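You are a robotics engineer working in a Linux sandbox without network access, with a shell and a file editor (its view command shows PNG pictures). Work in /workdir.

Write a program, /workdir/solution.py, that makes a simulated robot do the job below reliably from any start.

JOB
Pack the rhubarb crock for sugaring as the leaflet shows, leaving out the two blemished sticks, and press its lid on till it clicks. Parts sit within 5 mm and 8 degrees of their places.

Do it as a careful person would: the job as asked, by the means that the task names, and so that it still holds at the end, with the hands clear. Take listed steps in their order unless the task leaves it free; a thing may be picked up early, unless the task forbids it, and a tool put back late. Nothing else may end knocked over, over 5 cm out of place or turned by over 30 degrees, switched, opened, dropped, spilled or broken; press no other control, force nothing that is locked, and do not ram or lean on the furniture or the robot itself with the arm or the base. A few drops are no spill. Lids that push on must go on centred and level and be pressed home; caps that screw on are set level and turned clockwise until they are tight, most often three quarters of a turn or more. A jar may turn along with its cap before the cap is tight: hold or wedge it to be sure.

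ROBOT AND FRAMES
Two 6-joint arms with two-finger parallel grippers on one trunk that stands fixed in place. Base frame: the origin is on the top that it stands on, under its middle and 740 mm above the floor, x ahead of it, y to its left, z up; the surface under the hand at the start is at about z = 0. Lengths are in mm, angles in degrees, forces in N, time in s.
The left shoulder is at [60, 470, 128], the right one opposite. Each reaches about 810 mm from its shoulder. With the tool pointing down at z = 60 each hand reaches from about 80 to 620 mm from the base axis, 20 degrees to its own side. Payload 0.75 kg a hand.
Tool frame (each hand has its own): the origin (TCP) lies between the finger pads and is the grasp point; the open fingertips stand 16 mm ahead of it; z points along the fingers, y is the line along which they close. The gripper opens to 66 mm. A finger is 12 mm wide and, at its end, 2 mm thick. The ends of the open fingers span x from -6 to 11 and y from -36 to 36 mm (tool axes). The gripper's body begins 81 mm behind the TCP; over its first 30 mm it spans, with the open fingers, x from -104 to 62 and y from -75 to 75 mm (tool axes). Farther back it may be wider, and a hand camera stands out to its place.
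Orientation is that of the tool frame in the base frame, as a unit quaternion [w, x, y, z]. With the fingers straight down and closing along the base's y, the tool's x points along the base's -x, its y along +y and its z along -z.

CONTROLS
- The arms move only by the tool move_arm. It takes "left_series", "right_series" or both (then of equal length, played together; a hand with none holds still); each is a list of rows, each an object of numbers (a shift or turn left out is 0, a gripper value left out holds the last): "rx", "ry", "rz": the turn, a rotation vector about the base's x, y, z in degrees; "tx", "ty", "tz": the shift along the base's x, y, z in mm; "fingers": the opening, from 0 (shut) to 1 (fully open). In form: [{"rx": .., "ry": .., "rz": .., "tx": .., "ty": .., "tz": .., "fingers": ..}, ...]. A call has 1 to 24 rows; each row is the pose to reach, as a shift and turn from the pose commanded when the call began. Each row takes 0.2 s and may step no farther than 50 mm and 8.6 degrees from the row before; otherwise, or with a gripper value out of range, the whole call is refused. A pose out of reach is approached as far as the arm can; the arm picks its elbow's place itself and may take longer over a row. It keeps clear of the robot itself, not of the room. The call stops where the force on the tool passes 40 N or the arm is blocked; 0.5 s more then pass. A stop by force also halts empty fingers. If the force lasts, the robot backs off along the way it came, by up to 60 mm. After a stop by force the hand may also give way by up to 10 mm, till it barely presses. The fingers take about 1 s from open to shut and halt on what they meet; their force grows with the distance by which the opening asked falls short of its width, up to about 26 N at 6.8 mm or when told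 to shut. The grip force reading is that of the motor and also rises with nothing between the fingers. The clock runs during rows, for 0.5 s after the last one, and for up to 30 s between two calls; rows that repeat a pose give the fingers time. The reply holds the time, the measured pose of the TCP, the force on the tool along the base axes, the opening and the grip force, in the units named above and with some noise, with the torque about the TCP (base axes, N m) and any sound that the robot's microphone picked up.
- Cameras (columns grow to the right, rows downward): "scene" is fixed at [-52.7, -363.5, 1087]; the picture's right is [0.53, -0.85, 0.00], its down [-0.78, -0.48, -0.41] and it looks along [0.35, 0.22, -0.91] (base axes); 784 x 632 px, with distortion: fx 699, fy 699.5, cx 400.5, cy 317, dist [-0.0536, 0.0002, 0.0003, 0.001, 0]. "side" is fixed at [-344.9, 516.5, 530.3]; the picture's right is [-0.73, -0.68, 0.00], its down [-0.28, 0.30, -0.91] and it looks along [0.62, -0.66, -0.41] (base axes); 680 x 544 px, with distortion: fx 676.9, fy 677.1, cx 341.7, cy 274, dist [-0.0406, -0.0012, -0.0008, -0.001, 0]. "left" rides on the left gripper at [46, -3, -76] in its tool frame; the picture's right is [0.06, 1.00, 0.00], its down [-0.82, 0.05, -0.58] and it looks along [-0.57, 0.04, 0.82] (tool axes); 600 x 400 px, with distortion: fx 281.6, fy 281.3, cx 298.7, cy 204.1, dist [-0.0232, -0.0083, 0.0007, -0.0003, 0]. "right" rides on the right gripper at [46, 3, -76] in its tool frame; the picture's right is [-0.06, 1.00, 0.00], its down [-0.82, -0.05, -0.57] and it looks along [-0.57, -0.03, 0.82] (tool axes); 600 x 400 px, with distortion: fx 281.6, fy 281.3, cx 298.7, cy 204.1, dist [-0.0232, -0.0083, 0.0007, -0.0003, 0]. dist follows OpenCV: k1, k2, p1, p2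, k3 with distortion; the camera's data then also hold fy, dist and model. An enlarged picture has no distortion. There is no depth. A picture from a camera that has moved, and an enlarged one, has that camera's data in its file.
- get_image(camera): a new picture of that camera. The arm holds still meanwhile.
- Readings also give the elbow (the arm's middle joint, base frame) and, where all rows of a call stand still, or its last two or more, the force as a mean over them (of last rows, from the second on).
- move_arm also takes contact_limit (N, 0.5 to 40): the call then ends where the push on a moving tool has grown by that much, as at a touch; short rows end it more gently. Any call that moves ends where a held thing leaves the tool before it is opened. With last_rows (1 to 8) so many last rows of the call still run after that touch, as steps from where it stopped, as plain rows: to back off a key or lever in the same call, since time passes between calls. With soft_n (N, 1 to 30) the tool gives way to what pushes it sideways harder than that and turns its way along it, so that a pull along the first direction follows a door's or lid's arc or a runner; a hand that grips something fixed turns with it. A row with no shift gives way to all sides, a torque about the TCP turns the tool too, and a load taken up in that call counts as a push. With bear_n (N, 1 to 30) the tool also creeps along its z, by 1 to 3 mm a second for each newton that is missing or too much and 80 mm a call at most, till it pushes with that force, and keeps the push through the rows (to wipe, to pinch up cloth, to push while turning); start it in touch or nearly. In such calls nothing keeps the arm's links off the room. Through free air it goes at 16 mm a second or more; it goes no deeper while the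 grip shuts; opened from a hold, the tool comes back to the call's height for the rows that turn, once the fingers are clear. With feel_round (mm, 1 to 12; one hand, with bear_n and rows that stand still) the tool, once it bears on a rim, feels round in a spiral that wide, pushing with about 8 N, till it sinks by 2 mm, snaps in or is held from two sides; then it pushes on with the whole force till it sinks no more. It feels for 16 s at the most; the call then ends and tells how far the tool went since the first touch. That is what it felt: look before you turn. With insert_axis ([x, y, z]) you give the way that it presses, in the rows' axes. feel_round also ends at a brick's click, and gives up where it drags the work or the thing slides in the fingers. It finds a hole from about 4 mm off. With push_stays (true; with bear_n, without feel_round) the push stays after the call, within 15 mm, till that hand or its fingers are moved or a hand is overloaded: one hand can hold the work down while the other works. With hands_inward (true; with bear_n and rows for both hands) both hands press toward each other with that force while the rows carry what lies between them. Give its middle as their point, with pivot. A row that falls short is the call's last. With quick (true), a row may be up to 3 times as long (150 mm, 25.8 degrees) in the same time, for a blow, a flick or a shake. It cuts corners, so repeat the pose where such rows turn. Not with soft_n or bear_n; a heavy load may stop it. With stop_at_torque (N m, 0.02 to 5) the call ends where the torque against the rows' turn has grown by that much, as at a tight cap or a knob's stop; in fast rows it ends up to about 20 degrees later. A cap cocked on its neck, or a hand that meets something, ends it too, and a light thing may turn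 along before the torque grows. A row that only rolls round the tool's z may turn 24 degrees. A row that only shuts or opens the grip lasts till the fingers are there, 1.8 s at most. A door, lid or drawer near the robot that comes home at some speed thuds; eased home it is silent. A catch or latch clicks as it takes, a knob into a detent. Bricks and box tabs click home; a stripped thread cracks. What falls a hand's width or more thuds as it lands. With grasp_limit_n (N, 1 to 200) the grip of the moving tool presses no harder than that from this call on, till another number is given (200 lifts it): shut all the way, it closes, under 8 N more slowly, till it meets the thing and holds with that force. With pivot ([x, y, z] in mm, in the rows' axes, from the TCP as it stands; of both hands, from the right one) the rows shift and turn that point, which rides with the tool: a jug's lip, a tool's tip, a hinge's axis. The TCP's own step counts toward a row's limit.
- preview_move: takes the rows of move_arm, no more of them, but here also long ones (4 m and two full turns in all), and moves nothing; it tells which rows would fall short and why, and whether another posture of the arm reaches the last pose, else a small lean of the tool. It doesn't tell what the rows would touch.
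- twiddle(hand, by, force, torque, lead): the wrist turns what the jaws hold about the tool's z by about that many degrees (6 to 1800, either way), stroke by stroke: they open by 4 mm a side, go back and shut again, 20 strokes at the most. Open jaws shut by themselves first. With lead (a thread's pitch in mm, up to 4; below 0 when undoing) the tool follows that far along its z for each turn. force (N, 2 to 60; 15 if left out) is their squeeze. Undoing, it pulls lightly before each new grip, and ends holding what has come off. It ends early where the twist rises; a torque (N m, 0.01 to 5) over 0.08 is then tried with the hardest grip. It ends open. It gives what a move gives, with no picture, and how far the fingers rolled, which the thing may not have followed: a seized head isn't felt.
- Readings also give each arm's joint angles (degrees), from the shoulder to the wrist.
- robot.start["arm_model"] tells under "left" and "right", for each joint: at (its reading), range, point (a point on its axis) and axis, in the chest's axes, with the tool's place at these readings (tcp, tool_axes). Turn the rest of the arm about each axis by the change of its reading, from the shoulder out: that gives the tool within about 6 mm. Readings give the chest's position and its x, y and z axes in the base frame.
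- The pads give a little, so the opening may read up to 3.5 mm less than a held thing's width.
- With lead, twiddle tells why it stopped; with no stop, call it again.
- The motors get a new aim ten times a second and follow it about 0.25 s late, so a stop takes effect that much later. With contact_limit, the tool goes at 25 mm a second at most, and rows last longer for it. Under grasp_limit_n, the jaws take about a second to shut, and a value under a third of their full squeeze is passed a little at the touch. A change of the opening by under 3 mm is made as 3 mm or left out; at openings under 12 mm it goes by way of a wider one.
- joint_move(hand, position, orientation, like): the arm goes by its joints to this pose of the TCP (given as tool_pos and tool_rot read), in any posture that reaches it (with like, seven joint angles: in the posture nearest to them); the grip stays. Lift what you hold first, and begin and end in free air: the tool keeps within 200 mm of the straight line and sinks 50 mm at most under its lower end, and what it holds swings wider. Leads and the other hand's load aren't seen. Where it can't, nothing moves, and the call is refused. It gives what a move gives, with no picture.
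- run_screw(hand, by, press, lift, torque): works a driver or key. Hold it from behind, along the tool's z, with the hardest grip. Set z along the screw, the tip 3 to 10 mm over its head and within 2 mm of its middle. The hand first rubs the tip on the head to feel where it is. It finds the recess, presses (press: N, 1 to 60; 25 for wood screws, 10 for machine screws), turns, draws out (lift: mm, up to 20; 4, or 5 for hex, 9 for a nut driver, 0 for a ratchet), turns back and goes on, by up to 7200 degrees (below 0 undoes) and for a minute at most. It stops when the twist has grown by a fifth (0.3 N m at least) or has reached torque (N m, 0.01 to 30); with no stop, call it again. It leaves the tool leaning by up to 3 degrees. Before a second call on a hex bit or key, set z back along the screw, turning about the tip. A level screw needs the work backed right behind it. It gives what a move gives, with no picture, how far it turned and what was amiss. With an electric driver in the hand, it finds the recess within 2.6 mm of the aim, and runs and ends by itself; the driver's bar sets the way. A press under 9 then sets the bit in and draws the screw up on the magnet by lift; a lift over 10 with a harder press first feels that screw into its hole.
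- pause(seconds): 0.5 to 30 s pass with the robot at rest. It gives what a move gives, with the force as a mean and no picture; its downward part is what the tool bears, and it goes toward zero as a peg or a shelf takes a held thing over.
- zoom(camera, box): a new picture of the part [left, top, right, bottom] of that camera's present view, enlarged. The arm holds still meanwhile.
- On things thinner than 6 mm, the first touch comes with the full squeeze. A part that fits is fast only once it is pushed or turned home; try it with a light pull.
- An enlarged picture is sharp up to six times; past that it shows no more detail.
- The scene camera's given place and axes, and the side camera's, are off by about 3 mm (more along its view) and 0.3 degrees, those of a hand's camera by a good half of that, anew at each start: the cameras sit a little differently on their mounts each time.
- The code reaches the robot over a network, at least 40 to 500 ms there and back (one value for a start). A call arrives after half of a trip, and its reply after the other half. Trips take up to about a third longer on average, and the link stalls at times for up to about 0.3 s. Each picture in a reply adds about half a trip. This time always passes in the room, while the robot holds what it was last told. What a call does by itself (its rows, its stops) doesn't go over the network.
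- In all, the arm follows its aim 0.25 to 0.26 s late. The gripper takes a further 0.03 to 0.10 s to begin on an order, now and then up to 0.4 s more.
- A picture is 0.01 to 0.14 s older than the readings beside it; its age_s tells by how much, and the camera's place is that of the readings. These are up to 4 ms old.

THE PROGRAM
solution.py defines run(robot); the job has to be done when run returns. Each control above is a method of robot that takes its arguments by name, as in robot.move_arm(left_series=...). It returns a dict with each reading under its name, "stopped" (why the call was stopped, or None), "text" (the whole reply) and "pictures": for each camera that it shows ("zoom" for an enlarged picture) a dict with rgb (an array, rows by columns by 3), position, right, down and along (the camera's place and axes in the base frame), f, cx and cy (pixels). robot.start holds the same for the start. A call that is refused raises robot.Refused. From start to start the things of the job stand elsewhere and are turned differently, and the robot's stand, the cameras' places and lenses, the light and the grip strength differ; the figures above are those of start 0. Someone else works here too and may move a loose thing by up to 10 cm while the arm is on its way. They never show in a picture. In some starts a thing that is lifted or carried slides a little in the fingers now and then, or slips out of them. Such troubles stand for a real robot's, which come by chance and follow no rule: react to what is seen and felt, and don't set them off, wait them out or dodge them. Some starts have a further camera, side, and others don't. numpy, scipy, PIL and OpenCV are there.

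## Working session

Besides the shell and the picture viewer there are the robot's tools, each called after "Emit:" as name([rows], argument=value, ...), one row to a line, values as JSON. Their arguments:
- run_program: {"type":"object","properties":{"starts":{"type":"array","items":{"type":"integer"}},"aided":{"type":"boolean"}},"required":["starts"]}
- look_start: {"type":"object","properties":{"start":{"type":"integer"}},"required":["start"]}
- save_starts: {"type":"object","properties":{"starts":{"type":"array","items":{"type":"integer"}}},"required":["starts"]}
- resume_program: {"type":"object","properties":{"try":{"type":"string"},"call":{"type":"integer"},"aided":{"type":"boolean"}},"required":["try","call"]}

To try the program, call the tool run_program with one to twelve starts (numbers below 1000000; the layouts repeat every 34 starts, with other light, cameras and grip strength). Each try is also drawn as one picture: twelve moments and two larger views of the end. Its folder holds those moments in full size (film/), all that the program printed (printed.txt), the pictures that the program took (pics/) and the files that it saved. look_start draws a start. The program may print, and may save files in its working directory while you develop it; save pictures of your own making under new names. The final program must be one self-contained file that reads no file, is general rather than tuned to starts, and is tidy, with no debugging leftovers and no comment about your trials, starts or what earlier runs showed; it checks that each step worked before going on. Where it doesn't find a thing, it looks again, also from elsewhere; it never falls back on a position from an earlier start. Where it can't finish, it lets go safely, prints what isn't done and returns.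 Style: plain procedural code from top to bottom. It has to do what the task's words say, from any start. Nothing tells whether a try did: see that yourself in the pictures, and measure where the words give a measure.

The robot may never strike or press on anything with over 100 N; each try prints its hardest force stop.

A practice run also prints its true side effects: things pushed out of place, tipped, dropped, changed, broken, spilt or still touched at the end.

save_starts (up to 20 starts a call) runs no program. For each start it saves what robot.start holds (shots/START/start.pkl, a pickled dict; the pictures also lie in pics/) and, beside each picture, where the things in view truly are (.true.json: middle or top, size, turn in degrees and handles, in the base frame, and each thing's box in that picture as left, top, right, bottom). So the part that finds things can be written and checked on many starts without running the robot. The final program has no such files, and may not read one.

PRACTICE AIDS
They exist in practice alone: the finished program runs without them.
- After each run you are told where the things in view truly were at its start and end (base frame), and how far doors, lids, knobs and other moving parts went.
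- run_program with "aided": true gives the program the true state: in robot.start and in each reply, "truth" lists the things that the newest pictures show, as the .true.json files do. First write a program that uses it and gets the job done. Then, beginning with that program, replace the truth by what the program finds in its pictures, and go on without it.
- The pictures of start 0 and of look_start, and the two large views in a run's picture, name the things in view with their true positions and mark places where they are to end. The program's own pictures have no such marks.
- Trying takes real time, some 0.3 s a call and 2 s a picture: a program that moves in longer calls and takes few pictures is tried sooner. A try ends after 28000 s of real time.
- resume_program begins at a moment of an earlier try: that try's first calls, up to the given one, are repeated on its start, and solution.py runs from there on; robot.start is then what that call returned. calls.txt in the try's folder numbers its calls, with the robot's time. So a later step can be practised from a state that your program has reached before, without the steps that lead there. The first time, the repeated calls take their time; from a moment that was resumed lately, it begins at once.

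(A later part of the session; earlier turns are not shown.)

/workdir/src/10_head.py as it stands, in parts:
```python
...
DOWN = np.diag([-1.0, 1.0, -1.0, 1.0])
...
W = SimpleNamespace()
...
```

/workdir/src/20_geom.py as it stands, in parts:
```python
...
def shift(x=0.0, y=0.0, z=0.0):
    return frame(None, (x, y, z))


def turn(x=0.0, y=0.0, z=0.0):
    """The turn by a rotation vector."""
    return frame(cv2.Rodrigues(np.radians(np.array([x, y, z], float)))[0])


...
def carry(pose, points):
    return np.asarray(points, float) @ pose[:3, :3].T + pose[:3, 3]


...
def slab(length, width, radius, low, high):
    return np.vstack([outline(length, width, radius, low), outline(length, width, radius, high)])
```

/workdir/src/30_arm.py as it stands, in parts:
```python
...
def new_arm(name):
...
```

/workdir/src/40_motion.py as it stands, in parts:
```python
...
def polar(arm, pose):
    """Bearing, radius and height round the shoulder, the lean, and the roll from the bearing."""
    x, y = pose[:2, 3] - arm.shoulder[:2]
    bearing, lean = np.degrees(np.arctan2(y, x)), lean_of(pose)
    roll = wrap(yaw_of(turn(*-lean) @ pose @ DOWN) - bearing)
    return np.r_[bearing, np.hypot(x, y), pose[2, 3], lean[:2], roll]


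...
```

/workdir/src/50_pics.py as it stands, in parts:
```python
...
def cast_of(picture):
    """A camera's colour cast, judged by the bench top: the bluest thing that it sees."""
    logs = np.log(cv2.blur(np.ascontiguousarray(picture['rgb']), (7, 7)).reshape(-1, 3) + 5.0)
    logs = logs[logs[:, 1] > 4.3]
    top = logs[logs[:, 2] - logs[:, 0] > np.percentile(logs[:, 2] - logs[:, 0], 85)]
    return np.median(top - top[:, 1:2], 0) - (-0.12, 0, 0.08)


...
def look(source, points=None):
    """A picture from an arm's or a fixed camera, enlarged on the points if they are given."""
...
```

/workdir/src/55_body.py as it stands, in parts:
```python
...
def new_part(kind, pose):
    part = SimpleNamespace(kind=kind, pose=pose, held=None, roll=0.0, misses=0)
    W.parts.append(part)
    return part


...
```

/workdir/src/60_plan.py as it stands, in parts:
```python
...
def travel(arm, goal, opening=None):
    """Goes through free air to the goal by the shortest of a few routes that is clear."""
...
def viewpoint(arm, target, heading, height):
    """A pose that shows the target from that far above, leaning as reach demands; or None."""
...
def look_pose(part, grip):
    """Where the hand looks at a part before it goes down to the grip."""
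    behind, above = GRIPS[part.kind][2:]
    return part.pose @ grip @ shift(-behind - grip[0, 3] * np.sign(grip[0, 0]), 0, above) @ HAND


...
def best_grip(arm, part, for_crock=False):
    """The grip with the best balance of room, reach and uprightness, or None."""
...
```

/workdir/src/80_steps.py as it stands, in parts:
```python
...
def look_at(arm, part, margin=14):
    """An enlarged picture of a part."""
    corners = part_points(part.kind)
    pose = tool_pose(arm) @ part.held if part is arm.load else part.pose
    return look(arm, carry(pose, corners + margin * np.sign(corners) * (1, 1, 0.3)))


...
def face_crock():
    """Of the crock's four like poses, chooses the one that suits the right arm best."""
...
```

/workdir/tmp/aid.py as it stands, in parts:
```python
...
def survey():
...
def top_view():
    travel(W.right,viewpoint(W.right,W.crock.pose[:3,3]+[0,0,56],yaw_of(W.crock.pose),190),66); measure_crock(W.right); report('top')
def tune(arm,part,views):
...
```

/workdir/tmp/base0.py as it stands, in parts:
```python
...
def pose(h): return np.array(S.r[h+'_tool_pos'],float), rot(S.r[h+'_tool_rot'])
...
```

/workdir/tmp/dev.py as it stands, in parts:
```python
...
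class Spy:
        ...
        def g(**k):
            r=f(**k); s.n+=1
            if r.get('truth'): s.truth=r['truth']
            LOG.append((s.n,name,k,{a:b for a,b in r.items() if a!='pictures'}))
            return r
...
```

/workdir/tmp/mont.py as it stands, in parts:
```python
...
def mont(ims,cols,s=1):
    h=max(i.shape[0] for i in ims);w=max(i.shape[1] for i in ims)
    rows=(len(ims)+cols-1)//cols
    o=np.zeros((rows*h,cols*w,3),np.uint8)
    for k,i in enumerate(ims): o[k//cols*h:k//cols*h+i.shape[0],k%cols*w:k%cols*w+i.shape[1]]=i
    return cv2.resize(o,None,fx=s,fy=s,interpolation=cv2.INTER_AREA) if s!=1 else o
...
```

```bash
cd /workdir; cat src/80_steps.py
```

```text
# ---------------------------------------------------------------- taking and laying down

def make_way(arm):
    """Parks the other arm."""
    park(W.left if arm is W.right else W.right)


def look_at(arm, part, margin=14):
    """An enlarged picture of a part."""
    corners = part_points(part.kind)
    pose = tool_pose(arm) @ part.held if part is arm.load else part.pose
    return look(arm, carry(pose, corners + margin * np.sign(corners) * (1, 1, 0.3)))


def refit(part, views, reach):
    """Updates the pose of a part that lies on the bench; False if it is not seen there."""
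    if part.kind == 'stick':
        fit = fit_stick(views, part.pose, np.array([30, 30, 3, 25, 4, 20]), reach)
        part.roll = fit.roll
    else:
        fit = fit_part(views, part.kind, shift(z=-part.pose[2, 3]) @ part.pose, LEVEL + (0, 0, 1, 0, 0, 0), reach)
    note('refit', part.kind, fit.share, gap(part.pose, fit.pose), part.roll)
    if fit.share > 0.45:
        part.pose = fit.pose
    return fit.share > 0.45


def check_load(arm):
    """Measures how the part lies in the hand; False if it is not there."""
    part, tool = arm.load, tool_pose(arm)
    if abs(width(arm) - GRIPS[part.kind][1]) > 7:
        return False
    views = [look_at(arm, part)]
    if part.kind == 'stick':
        fit = fit_stick(views, tool @ part.held, np.array([8, 1, 3, 25, 6, 2]), 8)
        part.roll = fit.roll
    else:
        fit = fit_part(views, part.kind, tool @ part.held, np.array([4, 4, 3, 3, 3, 6]), 8)
    note('load', part.kind, fit.share, gap(HAND @ part.held, HAND @ inverse(tool) @ fit.pose), part.roll, width(arm))
    if fit.share > 0.4:
        part.held = inverse(tool) @ fit.pose
    return fit.share > 0.4


def close_on(arm, part):
    """Shuts the fingers on a part; False if they hold nothing of its width."""
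    set_fingers(arm, 0)
    if abs(width(arm) - GRIPS[part.kind][1]) > 7:
        return False
    held = HAND @ inverse(tool_pose(arm)) @ part.pose
    if part.kind == 'stick':
        held = turn(z=-wrap(yaw_of(held), 180)) @ held
    held[1, 3] = 0
    arm.load, part.held = part, inverse(HAND) @ held
    return True


def let_go(arm, opening):
    """Opens the fingers, and notes where the load stays."""
    if arm.load:
        arm.load.pose, arm.load = tool_pose(arm) @ arm.load.held, None
    set_fingers(arm, opening)


def rise(arm, height=70, opening=None):
    """Draws the hand back the way that it points, and up."""
    pose = tool_pose(arm)
    return slide(arm, shift(*(height * (np.array([0, 0, 0.5]) - pose[:3, 2] / 2))) @ pose, 15, opening)


def take(part, grip):
    """Looks at a part, grips it and lifts it. False if it has to be found and planned anew."""
    arm, planned = grip.arm, part.pose
    make_way(arm)
    travel(arm, look_pose(part, grip.pose), FULL_OPENING)
    views = [look_at(arm, part, 30)]
    if not refit(part, views, 20):
        return lost(part)
    if apart(part.pose, planned) > 6 + grip.room / 2:
        return False
    above = part.pose @ grip.pose @ shift(z=30) @ HAND
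    slide(arm, above, opening=max(grip.opening, 38))
    settle(arm, above, 1.5, 2)
    if not refit(part, views + [look_at(arm, part)], 5):
        rise(arm)
        return lost(part)
    goal = part.pose @ grip.pose @ HAND
    slide(arm, goal @ shift(z=-18), 8, grip.opening)
    settle(arm, goal @ shift(z=-18), 1.5, 2)
    stopped = slide(arm, goal, 6)
    settle(arm, goal, 1.0, 4)
    note('grip', stopped, gap(tool_pose(arm), goal))
    if stopped or not close_on(arm, part):
        set_fingers(arm, grip.opening)
        rise(arm)
        return lost(part)
    rise(arm, 85)
    return check_load(arm) or dropped(arm)


def lost(part):
    """Looks for a part that is not where it was."""
    note('lost', part.kind)
    part.misses += 1
    survey()
    return False


def dropped(arm):
    """Deals with a load that is no longer seen in the hand."""
    part = arm.load
    if width(arm) > 5:
        put_down(arm, part.pose)
    let_go(arm, FULL_OPENING)
    return lost(part)


def put_down(arm, pose):
    """Lays the load on the bench and draws back."""
    part, goal = arm.load, pose @ inverse(arm.load.held)
    travel(arm, shift(z=50) @ goal)
    slide(arm, shift(z=6) @ goal, 12)
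    settle(arm, shift(z=1) @ goal, 1.0, 3)
    let_go(arm, width(arm) + 14)
    part.pose = pose
    rise(arm)


# ---------------------------------------------------------------- the job

def crock_frame(layer):
    """The crock's frame, turned so that a layer's sticks lie along its x axis."""
    return W.crock.pose @ turn(z=90 * layer)


def face_crock():
    """Of the crock's four like poses, chooses the one that suits the right arm best."""
    def price(pose):
        hands = [pose @ turn(z=yaw) @ shift(-END_GRIP, side, z) @ HAND
                 for yaw in (0, 90) for side in (-20, 20) for z in (60, 130)]
        return max(abs(polar(W.right, hand)[5]) - 5 * min(room_at(W.right, hand, 30), 10) for hand in hands)

    W.crock.pose = min((W.crock.pose @ turn(z=yaw) for yaw in (0, 90, 180, 270)), key=price)


def fetch(part):
    """Takes a part with the right hand."""
    for _ in range(6):
        grip = best_grip(W.right, part)
        if not grip:
            raise Trouble(f'the {part.kind} is out of reach')
        if take(part, grip):
            return
    raise Trouble(f'the {part.kind} could not be picked up')


def over_crock(z):
    """The right hand's pose that holds its load level and centred at that height in the crock."""
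    arm = W.right
    poses = [shift(z=z) @ crock_frame(k) @ inverse(arm.load.held) for k in range(4)]
    return min(poses, key=lambda pose: abs(wrap(yaw_of(pose @ DOWN) - yaw_of(W.crock.pose) - 45))
               - 5 * min(joint_room(arm, shift(z=70) @ pose), 15))


def seat_grid():
    arm = W.right
    fetch(W.grid)
    travel(arm, over_crock(CROCK_HEIGHT + 30))
    slide(arm, over_crock(CROCK_HEIGHT + 8))
    settle(arm, over_crock(CROCK_HEIGHT + 8))
    slide(arm, over_crock(CROCK_FLOOR + 8), 8)
    settle(arm, over_crock(CROCK_FLOOR + 5), 0.5)
    slide(arm, over_crock(CROCK_FLOOR))
    note('grid at', gap(tool_pose(arm), over_crock(CROCK_FLOOR)))
    let_go(arm, 30)
    rise(arm, 80)
    forget(W.grid)


def stick_in_hand():
    """Gets a sound stick into the right hand, held by its end with its flat side down."""
    for _ in range(12):
        sticks = sorted(parts_of('stick'), key=lambda stick: (stick.misses, apart(stick.pose, W.crock.pose)))
        stick, grip = next(((stick, grip) for stick in sticks for grip in [best_grip(W.right, stick, True)] if grip),
                           (None, None))
        if not grip:
            stick = sticks[0]
            grip = min(filter(None, (best_grip(arm, stick) for arm in (W.right, W.left))), key=lambda grip: grip.price)
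        if not take(stick, grip):
            continue
        held = HAND @ stick.held
        note('held', ps(held), stick.roll)
        if grip.arm is W.right and abs(held[0, 3] - END_GRIP) < 3 and tilt_of(held) < 4:
            return stick
        put_down(grip.arm, free_spot(grip.arm, stick))
    raise Trouble('no stick could be picked up')


def lay_stick(layer, side, tips):
    """Lets a stick into the crock, that far to the side and with the fingertips at that height."""
    arm = W.right
    stick = stick_in_hand()
    along = (HAND @ stick.held)[0, 3]

    def hand(z):
        return crock_frame(layer) @ shift(-along, side, z) @ HAND

    travel(arm, hand(110))
    measure_crock(arm)
    slide(arm, hand(82))
    settle(arm, hand(82), 1.0)
    slide(arm, hand(tips + 12), 10)
    settle(arm, hand(tips + 12), 0.7, 3)
    ok = settle(arm, hand(tips), 0.7, 4)
    note('release', ok, gap(tool_pose(arm), hand(tips)), width(arm))
    peek('before release')
    let_go(arm, STICK_WIDTH + 5)
    slide(arm, hand(95), 12)
    peek('released')
    forget(stick)


def spread_sticks(layer):
    """Pushes a layer's first two sticks out to the walls, with a finger on each side of the stem."""
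    arm, floor = W.right, CROCK_FLOOR + GRID_THICK + layer * STICK_HEIGHT

    def hand(side, z):
        return crock_frame(1 - layer) @ shift(side, 0, z) @ HAND

    travel(arm, hand(0, 100), 36)
    settle(arm, hand(0, 85), 1.0)
    slide(arm, hand(0, floor + 8), 10)
    settle(arm, hand(0, floor + 8), 1.0, 3)
    for side in (1, -1):
        slide(arm, hand(side * 21, floor + 8), 4)
        settle(arm, hand(side * 23.5, floor + 8), 0.7, 4)
        note('pushed', gap(tool_pose(arm), hand(side * 23.5, floor + 8)))
        peek('pushed')
    slide(arm, hand(0, floor + 14), 10)
    slide(arm, hand(0, 100))


def pack_layer(layer):
    floor = CROCK_FLOOR + GRID_THICK + layer * STICK_HEIGHT
    for side in (-20.5, 20.5):
        lay_stick(layer, side, max(floor + 8, 25))
    spread_sticks(layer)
    top_view()
    for side in (-17.8, 17.8):
        lay_stick(layer, side, floor + 18.5)
    top_view()


def seat_weight():
    arm, top = W.right, CROCK_FLOOR + GRID_THICK + 2 * STICK_HEIGHT
    fetch(W.weight)
    travel(arm, over_crock(105))
    slide(arm, over_crock(80))
    settle(arm, over_crock(80), 0.5)
    peek('weight above')
    slide(arm, over_crock(top - 2), 4)
    note('weight at', gap(tool_pose(arm), over_crock(top)))
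    let_go(arm, 45)
    rise(arm, 80)
    forget(W.weight)
    top_view()


def close_lid():
    arm = W.right
    fetch(W.lid)
    travel(arm, over_crock(105))
    slide(arm, over_crock(62), 10)
    settle(arm, over_crock(62), 0.5)
    peek('lid above')
    for z in (52, 46, 40, 34, 28, 22):
        stopped = slide(arm, over_crock(z), 3)
        note('lid', z, stopped, gap(tool_pose(arm), over_crock(50)), W.reply['right_force'], [l for l in W.reply['text'].split('\n') if 'ound' in l or 'lick' in l])
        peek('lid')
        if stopped or 'click' in W.reply['text']:
            break
    let_go(arm, 50)
    rise(arm, 80)
```

```bash
cd /workdir; cat tmp/aid.py tmp/dev.py tmp/off.py tmp/sh.py tmp/lg.py tmp/ed.py mk.sh
```

```text
KIND={'glass crock':'crock','drain grid':'grid','crock weight':'weight','crock lid':'lid','rhubarb board':'board','sound rhubarb stick':'stick','blemished rhubarb stick':'blemished'}
def note(*a): say(W.robot.n,*[round(float(x),2) if isinstance(x,float) else x for x in a])
def tpose(t):
    if 'stick' in t['name']: return resting(*t['centre'][:2],t['yaw'])
    return upright(t['centre'][0],t['centre'][1],t['foot_top_z'][0],t['yaw'])
def peek(what):
    look('side' if 'side' in W.robot.start['pictures'] else 'scene',carry(W.crock.pose,slab(150,150,1,0,90)))
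    report(what)
def report(what):
    c=[t for t in W.robot.truth if t['name']=='glass crock']
    if not c: return say('  no crock in truth')
    C=tpose(c[0]); C=C@turn(z=yaw_of(W.crock.pose)-wrap(yaw_of(W.crock.pose)-yaw_of(C),90)-yaw_of(C))
    out=[]
    for t in W.robot.truth:
        p=carry(inverse(C),t['centre'])
        if np.hypot(*p[:2])<60 and t is not c[0]: out.append('%s(%.0f %.0f %.0f y%.0f t%d)'%(KIND.get(t['name'],'?')[:2],*p,wrap(t['yaw']-yaw_of(C),90),t['tilt']))
    say(W.robot.n,'TRUE',what,'crock',gap(W.crock.pose,C)[[0,1,5]],' '.join(out))
def survey():
    park(W.left,75); park(W.right,75)
    look('scene'); T=list(W.robot.truth)
    for box in (((30,-380),(460,40)),((50,0),(560,400)),((100,-660),(600,-300))):
        look('scene',[(x,y,20) for x in (box[0][0],box[1][0]) for y in (box[0][1],box[1][1])])
        T+=[t for t in W.robot.truth if t not in T]
    if not hasattr(W,'board'): T+=[t for t in W.robot.start['truth'] if t not in T]
    W.robot.truth=T
    old=[p for p in W.parts if p.kind in('stick','blemished')]
    for p in old: forget(p)
    for t in sorted(W.robot.truth,key=lambda t:'board' not in t['name']):
        k=KIND.get(t['name'])
        if k in('stick','blemished'):
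            if apart(tpose(t),W.crock.pose)>60: new_part(k,tpose(t))
        elif k:
            if not hasattr(W,k): setattr(W,k,new_part(k,tpose(t)))
            elif k!='crock': getattr(W,k).pose=tpose(t)
        elif 'leaflet' in t['name'] and not parts_of('leaflet'):
            new_part('leaflet',upright(*t['centre'][:2],0,t['yaw']+90)@shift(-96.5)@turn(y=30)@shift(10))
        if not hasattr(W,'crock'): W.crock=new_part('crock',tpose([t for t in W.robot.truth if t['name']=='glass crock'][0]))
def measure_crock(arm):
    look(arm,carry(W.crock.pose,slab(140,140,1,20,56)))
    for t in W.robot.truth:
        if t['name']=='glass crock':
            C=tpose(t); W.crock.pose=C@turn(z=yaw_of(W.crock.pose)-wrap(yaw_of(W.crock.pose)-yaw_of(C),90)-yaw_of(C))
def viewpose(P,yaw,z,ahead=14,side=0):
    return upright(P[0],P[1],z,yaw)@shift(46-(z+76-P[2])*np.tan(np.radians(ahead)),side,0)@DOWN
def top_view():
    travel(W.right,viewpoint(W.right,W.crock.pose[:3,3]+[0,0,56],yaw_of(W.crock.pose),190),66); measure_crock(W.right); report('top')
def tune(arm,part,views):
    mark=SimpleNamespace(guess=part.pose,pose=part.pose,freedom=np.array([.5,.5,0,0,0,.4]))
    az=polar(arm,part.pose@DOWN)[0]
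    make_way(arm)
    for roll,z in views:
        T=viewpoint(arm,part.pose[:3,3],az+roll,z+76)
        if T is None: say('skip view',roll); continue
        travel(arm,T,66)
        v=look_at(arm,part,25)
        f=fit_part([v],part.kind,mark.pose,np.array([50,50,10,4,4,30.]),25)
        say('cal',arm.name,part.kind,gap(part.pose,f.pose),round(f.share,2))
        if f.share<.4: continue
        s=f.sightings[0]; s.mark=mark; s.noise=.15 if part.kind=='grid' else .5; arm.sightings.append(s); calibrate(arm)
    say(arm.error)
def body(robot):
    W.robot=Spy(robot); W.reply=robot.start; W.parts=[]; W.casts={n:cast_of(p) for n,p in robot.start['pictures'].items()}
    W.right=new_arm('right'); W.left=new_arm('left')
    new_part('mast foot',np.eye(4)); new_part('mast',shift(z=90)@turn(y=-15))
    for y in (470,-470): new_part('arm foot',shift(60,y))
    survey(); face_crock()
    tune(W.left,W.board,((0,260),(70,240),(-70,280),(20,180)))
    tune(W.right,W.grid,((0,170),(110,150),(-110,190),(-50,130)))
    tune(W.right,W.board,((0,260),(-60,240)))
    top_view()
    seat_grid(); top_view()
    g=[t for t in W.robot.truth if t['name']=='drain grid'][0]; W.grid.pose=upright(*g['centre'][:2],4,g['yaw'])
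    a=yaw_of(W.crock.pose)-polar(W.right,W.crock.pose@DOWN)[0]
    tune(W.right,W.grid,((a,110),(a+90,110)))
    pack_layer(0); pack_layer(1); seat_weight(); close_lid(); park(W.right)
def run(robot):
    try: body(robot)
    except Exception:
        import traceback; say(traceback.format_exc()); print('exception')
    finally: dump()
# development helpers
import pickle, time, os
LOG=[]
def say(*a):
    with open('dev.txt','a') as f: print(*a,file=f)
np.set_printoptions(precision=2,suppress=True,linewidth=200)
class Spy:
    def __init__(s,r): s._r=r; s.start=r.start; s.Refused=r.Refused; s.n=0; s.truth={}
    def __getattr__(s,name):
        f=getattr(s._r,name)
        def g(**k):
            r=f(**k); s.n+=1
            if r.get('truth'): s.truth=r['truth']
            LOG.append((s.n,name,k,{a:b for a,b in r.items() if a!='pictures'}))
            return r
        return g
_view_of=view_of
VIEWS=[]
def view_of(picture,name,arm=None):
    v=_view_of(picture,name,arm)
    q={k:x for k,x in picture.items() if k!='rgb'}
    q.update(name=name,crock=W.crock.pose.copy() if hasattr(W,'crock') else None,jpg=cv2.imencode('.jpg',np.ascontiguousarray(picture['rgb'][...,::-1]),[1,98])[1],call=getattr(W.robot,'n',0),arm=arm.name if arm else None,reply={a:b for a,b in W.reply.items() if a not in('pictures','truth','text')})
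    if arm: q.update(error=arm.error.copy(),mount=arm.mount,load=None if arm.load is None else dict(vars(arm.load)))
    import inspect
    q['where']=[f.function for f in inspect.stack()[1:5]]
    VIEWS.append(q); v.index=len(VIEWS)-1
    return v
def dump():
    pickle.dump(dict(log=LOG,settles=SET,views=VIEWS,start={a:b for a,b in W.robot.start.items() if a!='pictures'}),open('log.pkl','wb'))
_settle=settle
def settle(arm,goal,within=.7,tries=8):
    n=W.robot.n; ok=_settle(arm,goal,within,tries); SET.append((within,tries,W.robot.n-n,ok)); return ok
SET=[]
def truth(n,src=None):
    return [upright(t['centre'][0],t['centre'][1],t['foot_top_z'][0],t['yaw']) for t in (src or W.robot.start['truth']) if t['name']==n]
def ps(T): return np.r_[T[:3,3],yaw_of(T),tilt_of(T)]
import pickle,glob,sys,numpy as np
sys.path.insert(0,'/workdir/tmp')
exec(''.join(open(f).read() for f in sorted(glob.glob('/workdir/src/*.py'))))
np.set_printoptions(precision=2,suppress=True,linewidth=200)
from mont import mont
def load_start(k):
    W.robot=SimpleNamespace(start=pickle.load(open(f'/workdir/shots/{k}/start.pkl','rb'))); W.reply=W.robot.start
    W.casts={n:cast_of(p) for n,p in W.reply['pictures'].items()}
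def ps(T): return np.r_[T[:3,3],yaw_of(T),tilt_of(T)]
def tpose(t): return upright(t['centre'][0],t['centre'][1],t['foot_top_z'][0],t['yaw'])
def load_run(d):
    D=pickle.load(open(d+'/log.pkl','rb')); st=D['start']
    import json
    import os
    st['pictures']={n:dict(json.load(open(f'{d}/pics/000_{n}.json')),rgb=cv2.imread(f'{d}/pics/000_{n}.png')[...,::-1]) for n in ('left','right','scene','side') if os.path.exists(f'{d}/pics/000_{n}.png')}
    W.casts={n:cast_of(p) for n,p in st['pictures'].items()}; D['idx']={q['call']:i for i,q in enumerate(D['views'])}
    W.robot=SimpleNamespace(start=st); W.reply=st
    D['arms']={n:new_arm(n) for n in ('left','right')}
    return D
def get_view(D,i,error=None):
    q=D['views'][i]; W.reply=q['reply']; arm=D['arms'].get(q['arm'])
    if arm:
        arm.error=q['error'] if error is None else error; arm.mount=q['mount']; arm.load=SimpleNamespace(**q['load']) if q['load'] else None
    return view_of(dict(q,rgb=cv2.imdecode(q['jpg'],1)[...,::-1]),q.get('name',q['arm'] or 'scene'),arm)
def bgr(v): return np.ascontiguousarray(v.rgb[...,::-1].astype(np.uint8))
def draw(im,v,P,col=(0,255,255),closed=True):
    cv2.polylines(im,[np.round(project(v,P)*16).astype(np.int32)],closed,col,1,cv2.LINE_AA,4)
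# sh.py run cols scale calls...   montage of the pictures taken at those calls (or a range a:b, or a function name)
from off import *
D=pickle.load(open('/workdir/runs/'+sys.argv[1]+'/log.pkl','rb'))
ims=[]
for a in sys.argv[4:]:
    for q in D['views']:
        if (a.isdigit() and q['call']==int(a)) or (':' in a and int(a.split(':')[0])<=q['call']<=int(a.split(':')[1])) or a in q['where']:
            im=cv2.imdecode(q['jpg'],1); im=cv2.resize(im,(600,int(600*im.shape[0]/im.shape[1]))); cv2.putText(im,str(q['call']),(5,22),0,0.8,(0,255,255),2); ims.append(im)
cv2.imwrite('/workdir/tmp/a.png',mont(ims,int(sys.argv[2]),float(sys.argv[3])))
import pickle,sys,numpy as np
D=pickle.load(open('/workdir/runs/'+sys.argv[1]+'/log.pkl','rb'))
for n,name,k,r in D['log']:
    if int(sys.argv[2])<=n<=int(sys.argv[3]):
        if name!='move_arm': print(n,name); continue
        a='left' if 'left_series' in k else 'right'; rows=k[a+'_series']
        print(n,r['time_s'],a[0],len(rows),[round(v,2 if c=='fingers' else 1) for c,v in rows[-1].items()],{c:v for c,v in k.items() if 'series' not in c} or '','pos',r[a+'_tool_pos'],'w',r[a+'_width'],r[a+'_grasp_force'],'F',r[a+'_force'],r['stopped'] or '',r.get('sound') or '')
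        if len(sys.argv)>4: print(r['text'])
def sub(f,a,b,n=1):
    s=open(f).read(); assert a in s,(f,a); open(f,'w').write(s.replace(a,b) if n==0 else s.replace(a,b,n))
def between(f,a,b,new):
    s=open(f).read(); i=s.index(a); j=s.index(b,i) if b else len(s); open(f,'w').write(s[:i]+new+s[j:])
H,G,A,M,P,B,L,F,S,R=['/workdir/src/'+n+'.py' for n in '10_head 20_geom 30_arm 40_motion 50_pics 55_body 60_plan 70_find 80_steps 90_run'.split()]
#!/bin/sh
cd /workdir; cat src/*.py "$@" > solution.py; python3 -m py_compile solution.py
```

```bash
cd /workdir; python3 - <<'E'
import sys; sys.path.insert(0,'tmp')
from off import *
ims=[]
for k in (0,1,4,11,13,17):
    ims.append(cv2.imread(glob.glob(f'shots/{k}/pics/*scene.png')[0]))
cv2.imwrite('tmp/a.png',mont(ims,3,0.85))
E
ls shots/0 shots/0/pics; python3 -c "
import json;print(json.dumps(json.load(open('/workdir/shots/0/pics/000_scene.true.json')))[:1800])"; cat tmp/plan.py tmp/mont.py; cat tmp/ptest.py
```

```text
shots/0:
pics
start.pkl

shots/0/pics:
000_left.json
000_left.png
000_left.true.json
000_right.json
000_right.png
000_right.true.json
000_scene.json
000_scene.png
000_scene.true.json
000_side.json
000_side.png
000_side.true.json
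{"time_s": 0.0, "things": [{"name": "glass crock", "centre": [344.0, -173.0, 28.0], "size": [113.0, 113.0, 56.0], "yaw": 100.0, "tilt": 0, "foot_top_z": [0.0, 56.0], "box": [385, 293, 459, 384]}, {"name": "drain grid", "centre": [160.0, -333.0, 35.0], "size": [99.0, 99.0, 70.0], "yaw": -133.0, "tilt": 0, "foot_top_z": [0.0, 70.0], "box": [418, 451, 492, 529]}, {"name": "sound rhubarb stick", "centre": [355.0, 107.0, 17.0], "size": [97.0, 21.0, 18.0], "yaw": -88.0, "tilt": 0, "foot_top_z": [8.0, 26.0], "box": [268, 240, 321, 277]}, {"name": "sound rhubarb stick", "centre": [106.0, -21.0, 9.0], "size": [97.0, 21.0, 18.0], "yaw": -85.0, "tilt": 0, "foot_top_z": [0.0, 18.0], "box": [241, 394, 300, 434]}, {"name": "sound rhubarb stick", "centre": [157.0, -177.0, 9.0], "size": [97.0, 21.0, 18.0], "yaw": 60.0, "tilt": 0, "foot_top_z": [0.0, 18.0], "box": [350, 407, 390, 468]}, {"name": "sound rhubarb stick", "centre": [52.0, -179.0, 9.0], "size": [97.0, 21.0, 18.0], "yaw": -98.0, "tilt": 0, "foot_top_z": [0.0, 18.0], "box": [306, 469, 361, 522]}, {"name": "sound rhubarb stick", "centre": [456.0, 162.0, 14.0], "size": [97.0, 21.0, 18.0], "yaw": 173.0, "tilt": 6, "foot_top_z": [0.0, 28.0], "box": [280, 183, 325, 226]}, {"name": "sound rhubarb stick", "centre": [242.0, 24.0, 17.0], "size": [97.0, 21.0, 18.0], "yaw": -80.0, "tilt": 0, "foot_top_z": [8.0, 26.0], "box": [267, 315, 325, 349]}, {"name": "sound rhubarb stick", "centre": [308.0, 219.0, 13.0], "size": [97.0, 21.0, 18.0], "yaw": -23.0, "tilt": 9, "foot_top_z": [0.0, 27.0], "box": [202, 230, 256, 271]}, {"name": "sound rhubarb stick", "centre": [485.0, 81.0, 9.0], "size": [97.0, 21.0, 18.0], "yaw": -94.0, "tilt": 0, "foot_top_z": [0.0, 18.0], "box": [325, 195, 373, 233]}, {"name": "crock weight", "centre": [346.0, -345.0, 
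import json,glob,pickle,numpy as np,cv2
from mont import mont
def things(k):
    th={}
    for kk in (k,k+34):
      for f in glob.glob(f'/workdir/shots/{kk}/pics/*.true.json'):
        for t in json.load(open(f))['things']:
            if not any(u['name']==t['name'] and np.hypot(*np.subtract(u['centre'],t['centre'])[:2])<5 for u in th.values()): th[len(th)]=t
    return list(th.values())
if __name__=='__main__':
  ims=[]
  s=.3
  names=set()
  for k in range(34):
    im=np.full((230,370,3),255,np.uint8)
    px=lambda p:(int((520-p[1])*s*16),int((720-p[0])*s*16))
    for t in things(k):
        names.add((t['name'],tuple(t['size'])))
        c=np.array(t['centre'][:2]);a=np.radians(t['yaw']);R=np.array([[np.cos(a),-np.sin(a)],[np.sin(a),np.cos(a)]])
        P=c+(np.array([[1,1],[1,-1],[-1,-1],[-1,1]])*t['size'][:2]/2)@R.T
        col={'sound':(0,0,255),'blemi':(0,60,100),'glass':(255,0,0),'drain':(128,128,128)}.get(t['name'][:5],(0,160,0))
        cv2.polylines(im,[np.array([px(p) for p in P])],True,col,1,cv2.LINE_AA,4)
    for y in (470,-470): cv2.circle(im,px((60,y)),int(590*s*16),(200,200,200),1,cv2.LINE_AA,4);cv2.circle(im,px((60,y)),int(100*s*16),(0,0,0),1,cv2.LINE_AA,4)
    cv2.circle(im,px((0,0)),int(30*s*16),(0,0,0),1,cv2.LINE_AA,4)
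    cv2.putText(im,str(k),(3,20),0,.7,(0,0,0),2); im[:,-1]=0;im[-1]=0
    ims.append(im)
  cv2.imwrite('tmp/a.png',mont(ims,5)); print(names)
import pickle,sys,numpy as np,cv2
def mont(ims,cols,s=1):
    h=max(i.shape[0] for i in ims);w=max(i.shape[1] for i in ims)
    rows=(len(ims)+cols-1)//cols
    o=np.zeros((rows*h,cols*w,3),np.uint8)
    for k,i in enumerate(ims): o[k//cols*h:k//cols*h+i.shape[0],k%cols*w:k%cols*w+i.shape[1]]=i
    return cv2.resize(o,None,fx=s,fy=s,interpolation=cv2.INTER_AREA) if s!=1 else o
if __name__=='__main__':
  for g in range(0,40,6):
    ims=[]
    for k in range(g,min(g+6,40)):
        s=pickle.load(open(f'shots/{k}/start.pkl','rb'))
        im=s['pictures']['scene']['rgb'][...,::-1].copy()
        cv2.putText(im,str(k)+(' side' if 'side' in s['pictures'] else ''),(10,30),0,1,(0,255,255),2)
        ims.append(im)
    cv2.imwrite(f'tmp/m{g}.png',mont(ims,3,0.85))
from off import *
from plan import things
import time
KIND={'glass crock':'crock','drain grid':'grid','crock weight':'weight','crock lid':'lid','rhubarb board':'board','sound rhubarb stick':'stick','blemished rhubarb stick':'blemished'}
def world(k):
    load_start(k); W.parts=[]; W.right=new_arm('right'); W.left=new_arm('left')
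    new_part('mast foot',np.eye(4)); new_part('mast',shift(z=90)@turn(y=-15))
    for y in (470,-470): new_part('arm foot',shift(60,y))
    th=things(k)
    for t in sorted(th,key=lambda t:'board' not in t['name']):
        if t['name'] in KIND:
            p=new_part(KIND[t['name']],tpose(t)); p.t=t
            if 'stick' in t['name']: p.pose=resting(*t['centre'][:2],t['yaw'])
        elif 'leaflet' in t['name']:
            new_part('leaflet',upright(*t['centre'][:2],0,t['yaw']+90)@shift(-96.5)@turn(y=30)@shift(10))
    return th
if __name__=='__main__':
  for k in range(34):
    world(k); t0=time.time(); out=[]
    for s in parts_of('stick'):
        c=s.pose[2,3]
        if abs(c-s.t['centre'][2])>1.2 or abs(tilt_of(s.pose)-s.t['tilt'])>2: out.append(f"[rest {c:.1f}/{s.t['centre'][2]} {tilt_of(s.pose):.0f}/{s.t['tilt']}]")
        g=best_grip(W.right,s,True)
        if g: out.append('D'); continue
        gs=[g for g in (best_grip(a,s) for a in (W.right,W.left)) if g]
        if not gs: out.append(f'NONE{s.t["centre"]}'); continue
        g=min(gs,key=lambda g:g.price)
        out.append(g.arm.name[0]+('' if g.price<3 else f'({g.price:.0f} room{g.room:.0f} tilt{tilt_of(g.pose):.0f} o{g.opening} at{s.t["centre"][:2]})'))
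    for kind in('grid','weight','lid'):
        for p in parts_of(kind):
            g=best_grip(W.right,p)
            if not g or g.price>2: out.append(f'{kind}:{g and (round(g.price),round(tilt_of(g.pose)),round(g.room))}')
    print(k,' '.join(out),f'{time.time()-t0:.1f}s')
```

View /workdir/tmp/a.png

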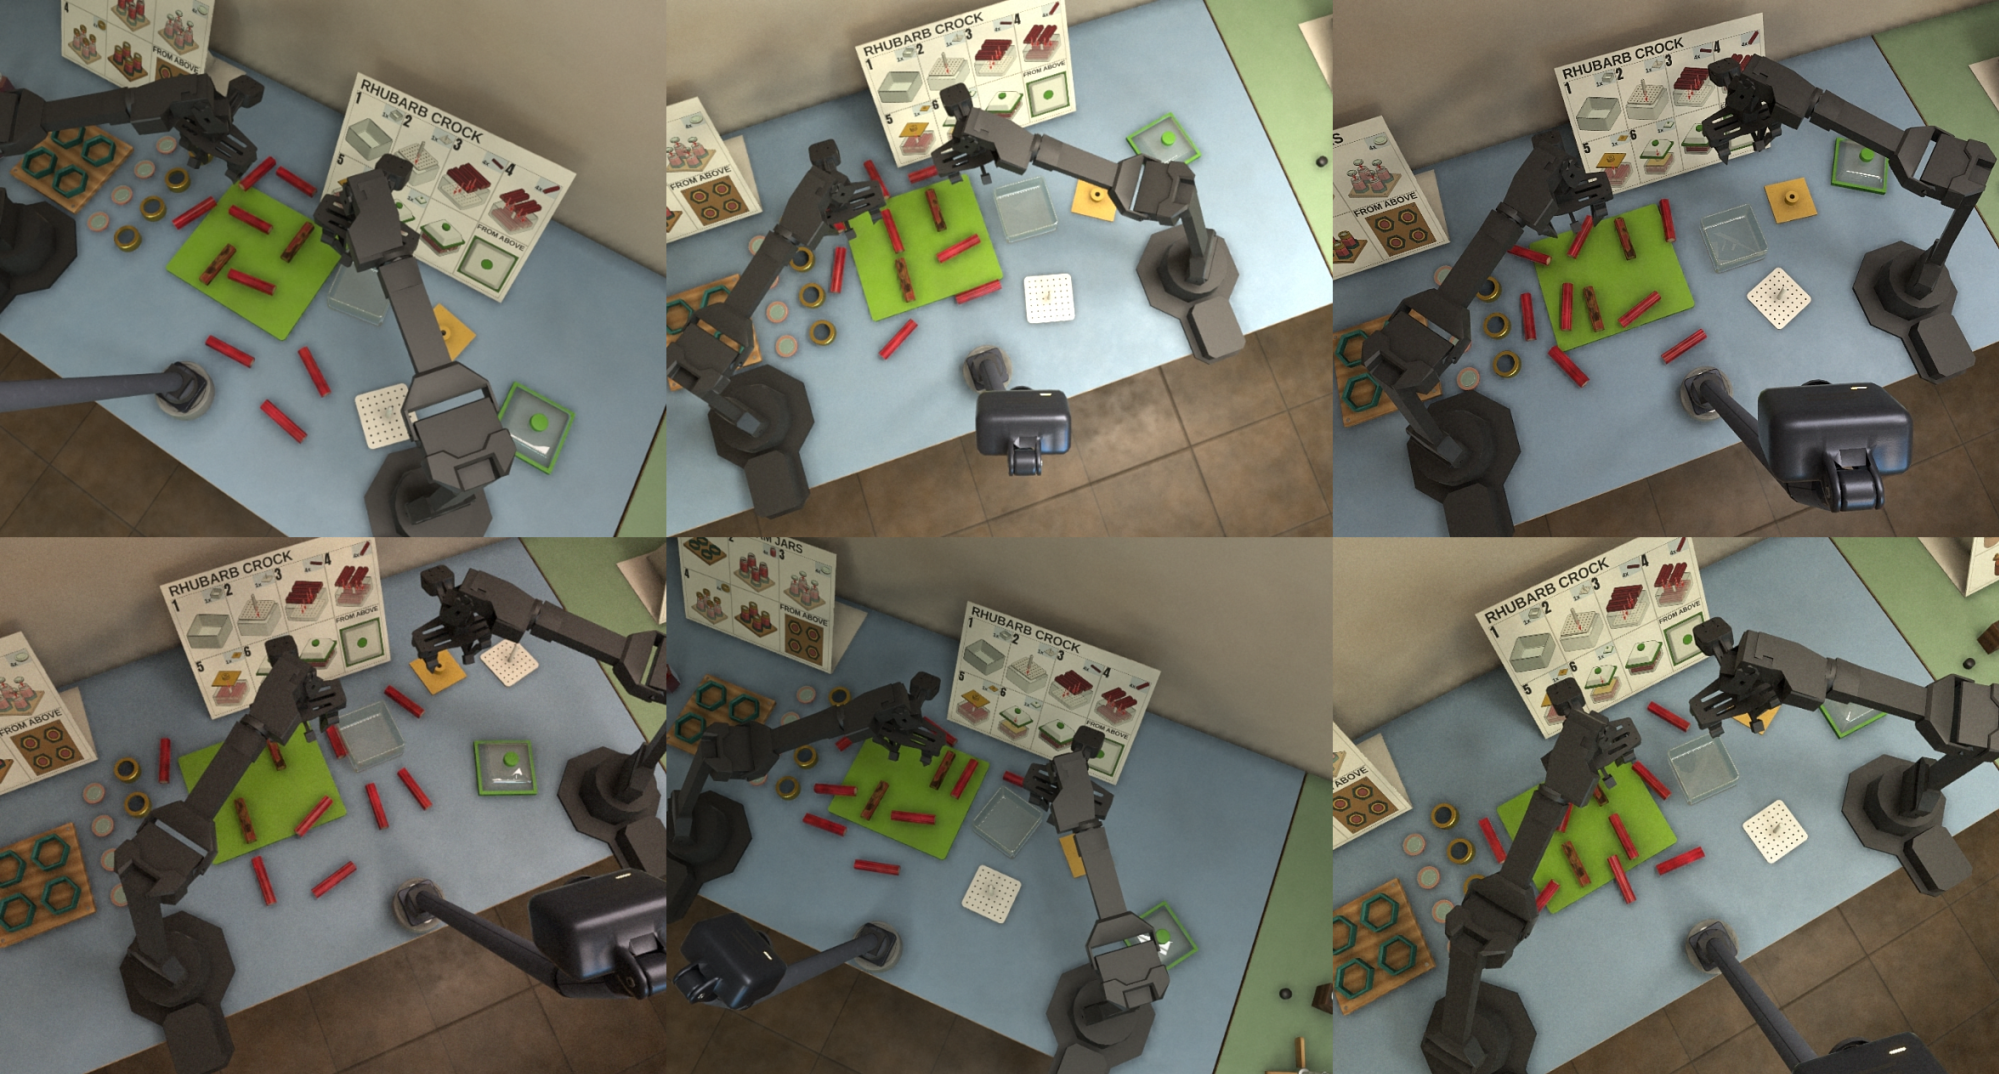

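```bash
cd /workdir/tmp; python3 - <<'E'
import pickle
D=pickle.load(open('/workdir/runs/010_start2/log.pkl','rb'))
print([(q['call'],q['where'][1][:6] if q['where'][0]=='look' else q['where']) for q in D['views'] if 'measure_crock' in q['where']])
E
python3 sh.py 010_start2 3 1 measure_crock
```

```text
[(34, 'measur'), (72, 'measur'), (92, 'measur'), (137, 'measur'), (179, 'measur'), (195, 'measur'), (248, 'measur'), (268, 'measur'), (309, 'measur'), (362, 'measur'), (396, 'measur'), (436, 'measur'), (491, 'measur'), (504, 'measur'), (528, 'measur')]
```

View /workdir/tmp/a.png

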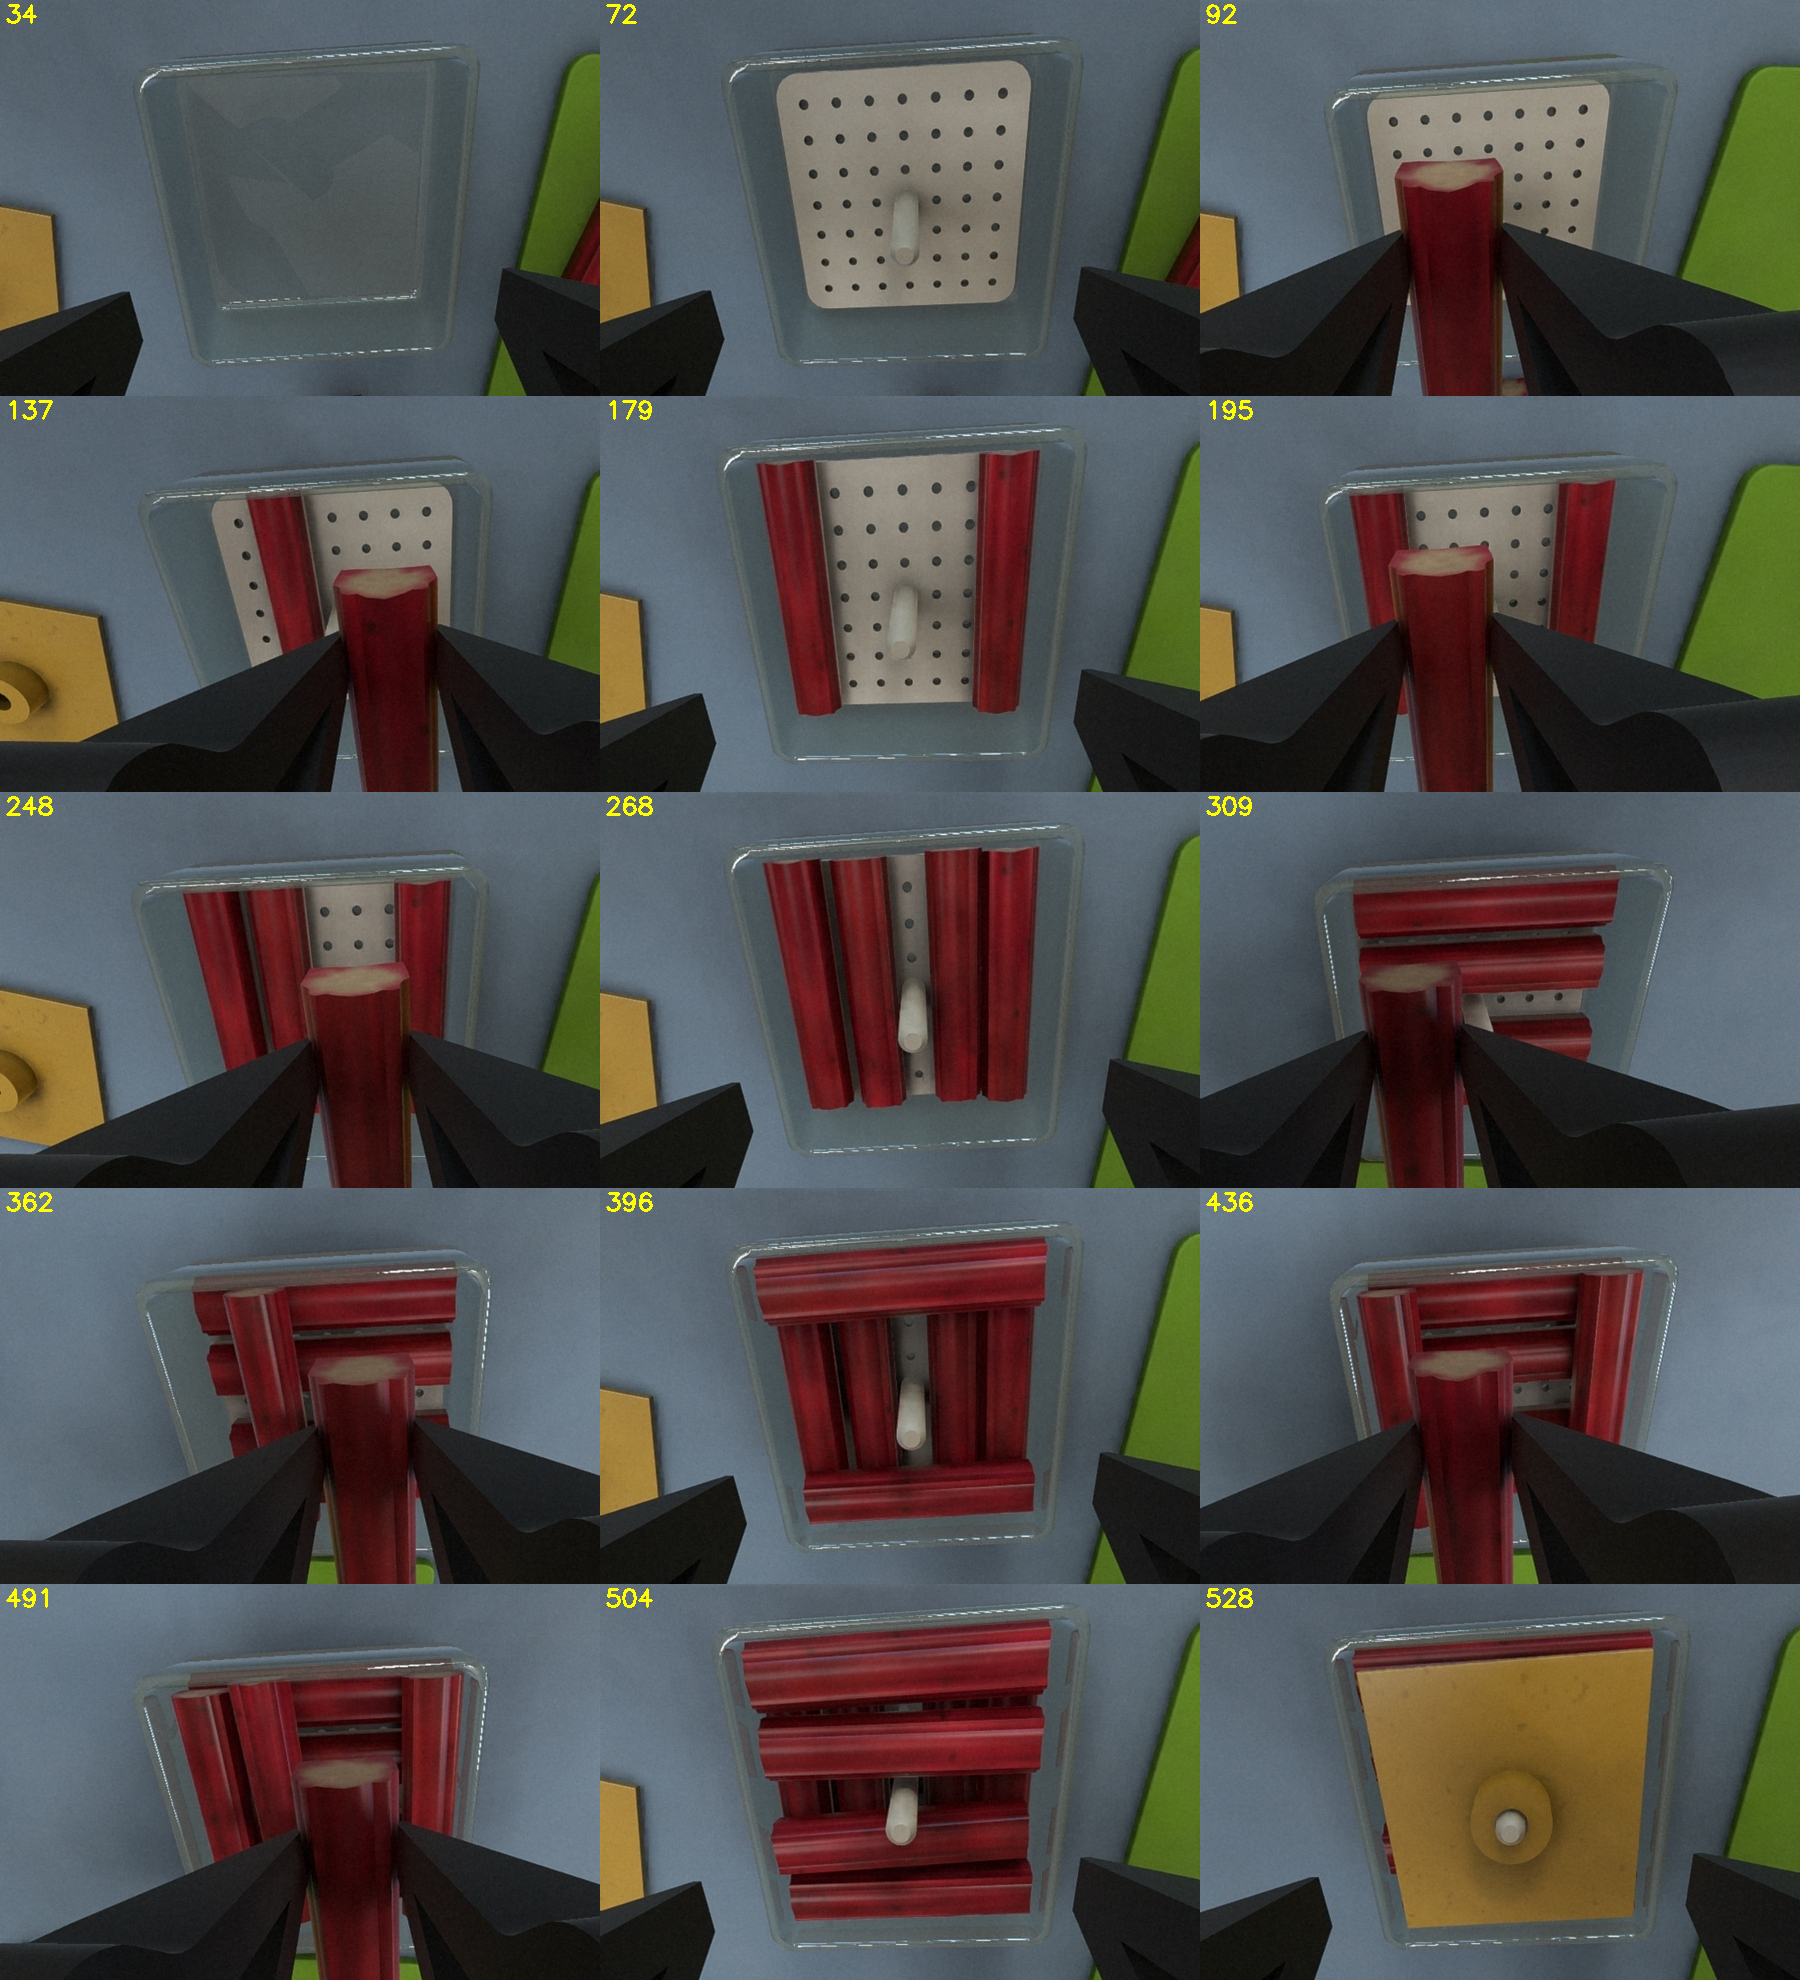

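```bash
cd /workdir; cat > tmp/col2.py <<'E'
def body(robot):
    W.robot=Spy(robot); W.reply=robot.start; W.parts=[]; W.casts={n:cast_of(p) for n,p in robot.start['pictures'].items()}
    W.right=new_arm('right'); W.left=new_arm('left')
    new_part('mast foot',np.eye(4)); new_part('mast',shift(z=90)@turn(y=-15))
    for y in (470,-470): new_part('arm foot',shift(60,y))
    survey(); face_crock()
    look('scene',carry(W.crock.pose,slab(200,200,1,0,56)))
    look('scene',carry(W.grid.pose,slab(160,160,1,0,56)))
    if 'side' in robot.start['pictures']: look('side')
    tune(W.right,W.grid,((0,170),(110,150),(-110,190)))
    top_view()
    T=viewpoint(W.right,W.crock.pose[:3,3]+[0,0,56],polar(W.right,W.crock.pose@DOWN)[0],260)
    if T is not None: travel(W.right,T); look(W.right)
    for k in ('lid','weight'):
        p=getattr(W,k); g=best_grip(W.right,p)
        if g: travel(W.right,look_pose(p,g.pose)); look_at(W.right,p,30)
E
./mk.sh tmp/dev.py tmp/aid.py tmp/col2.py
```

```text
(no output)
```

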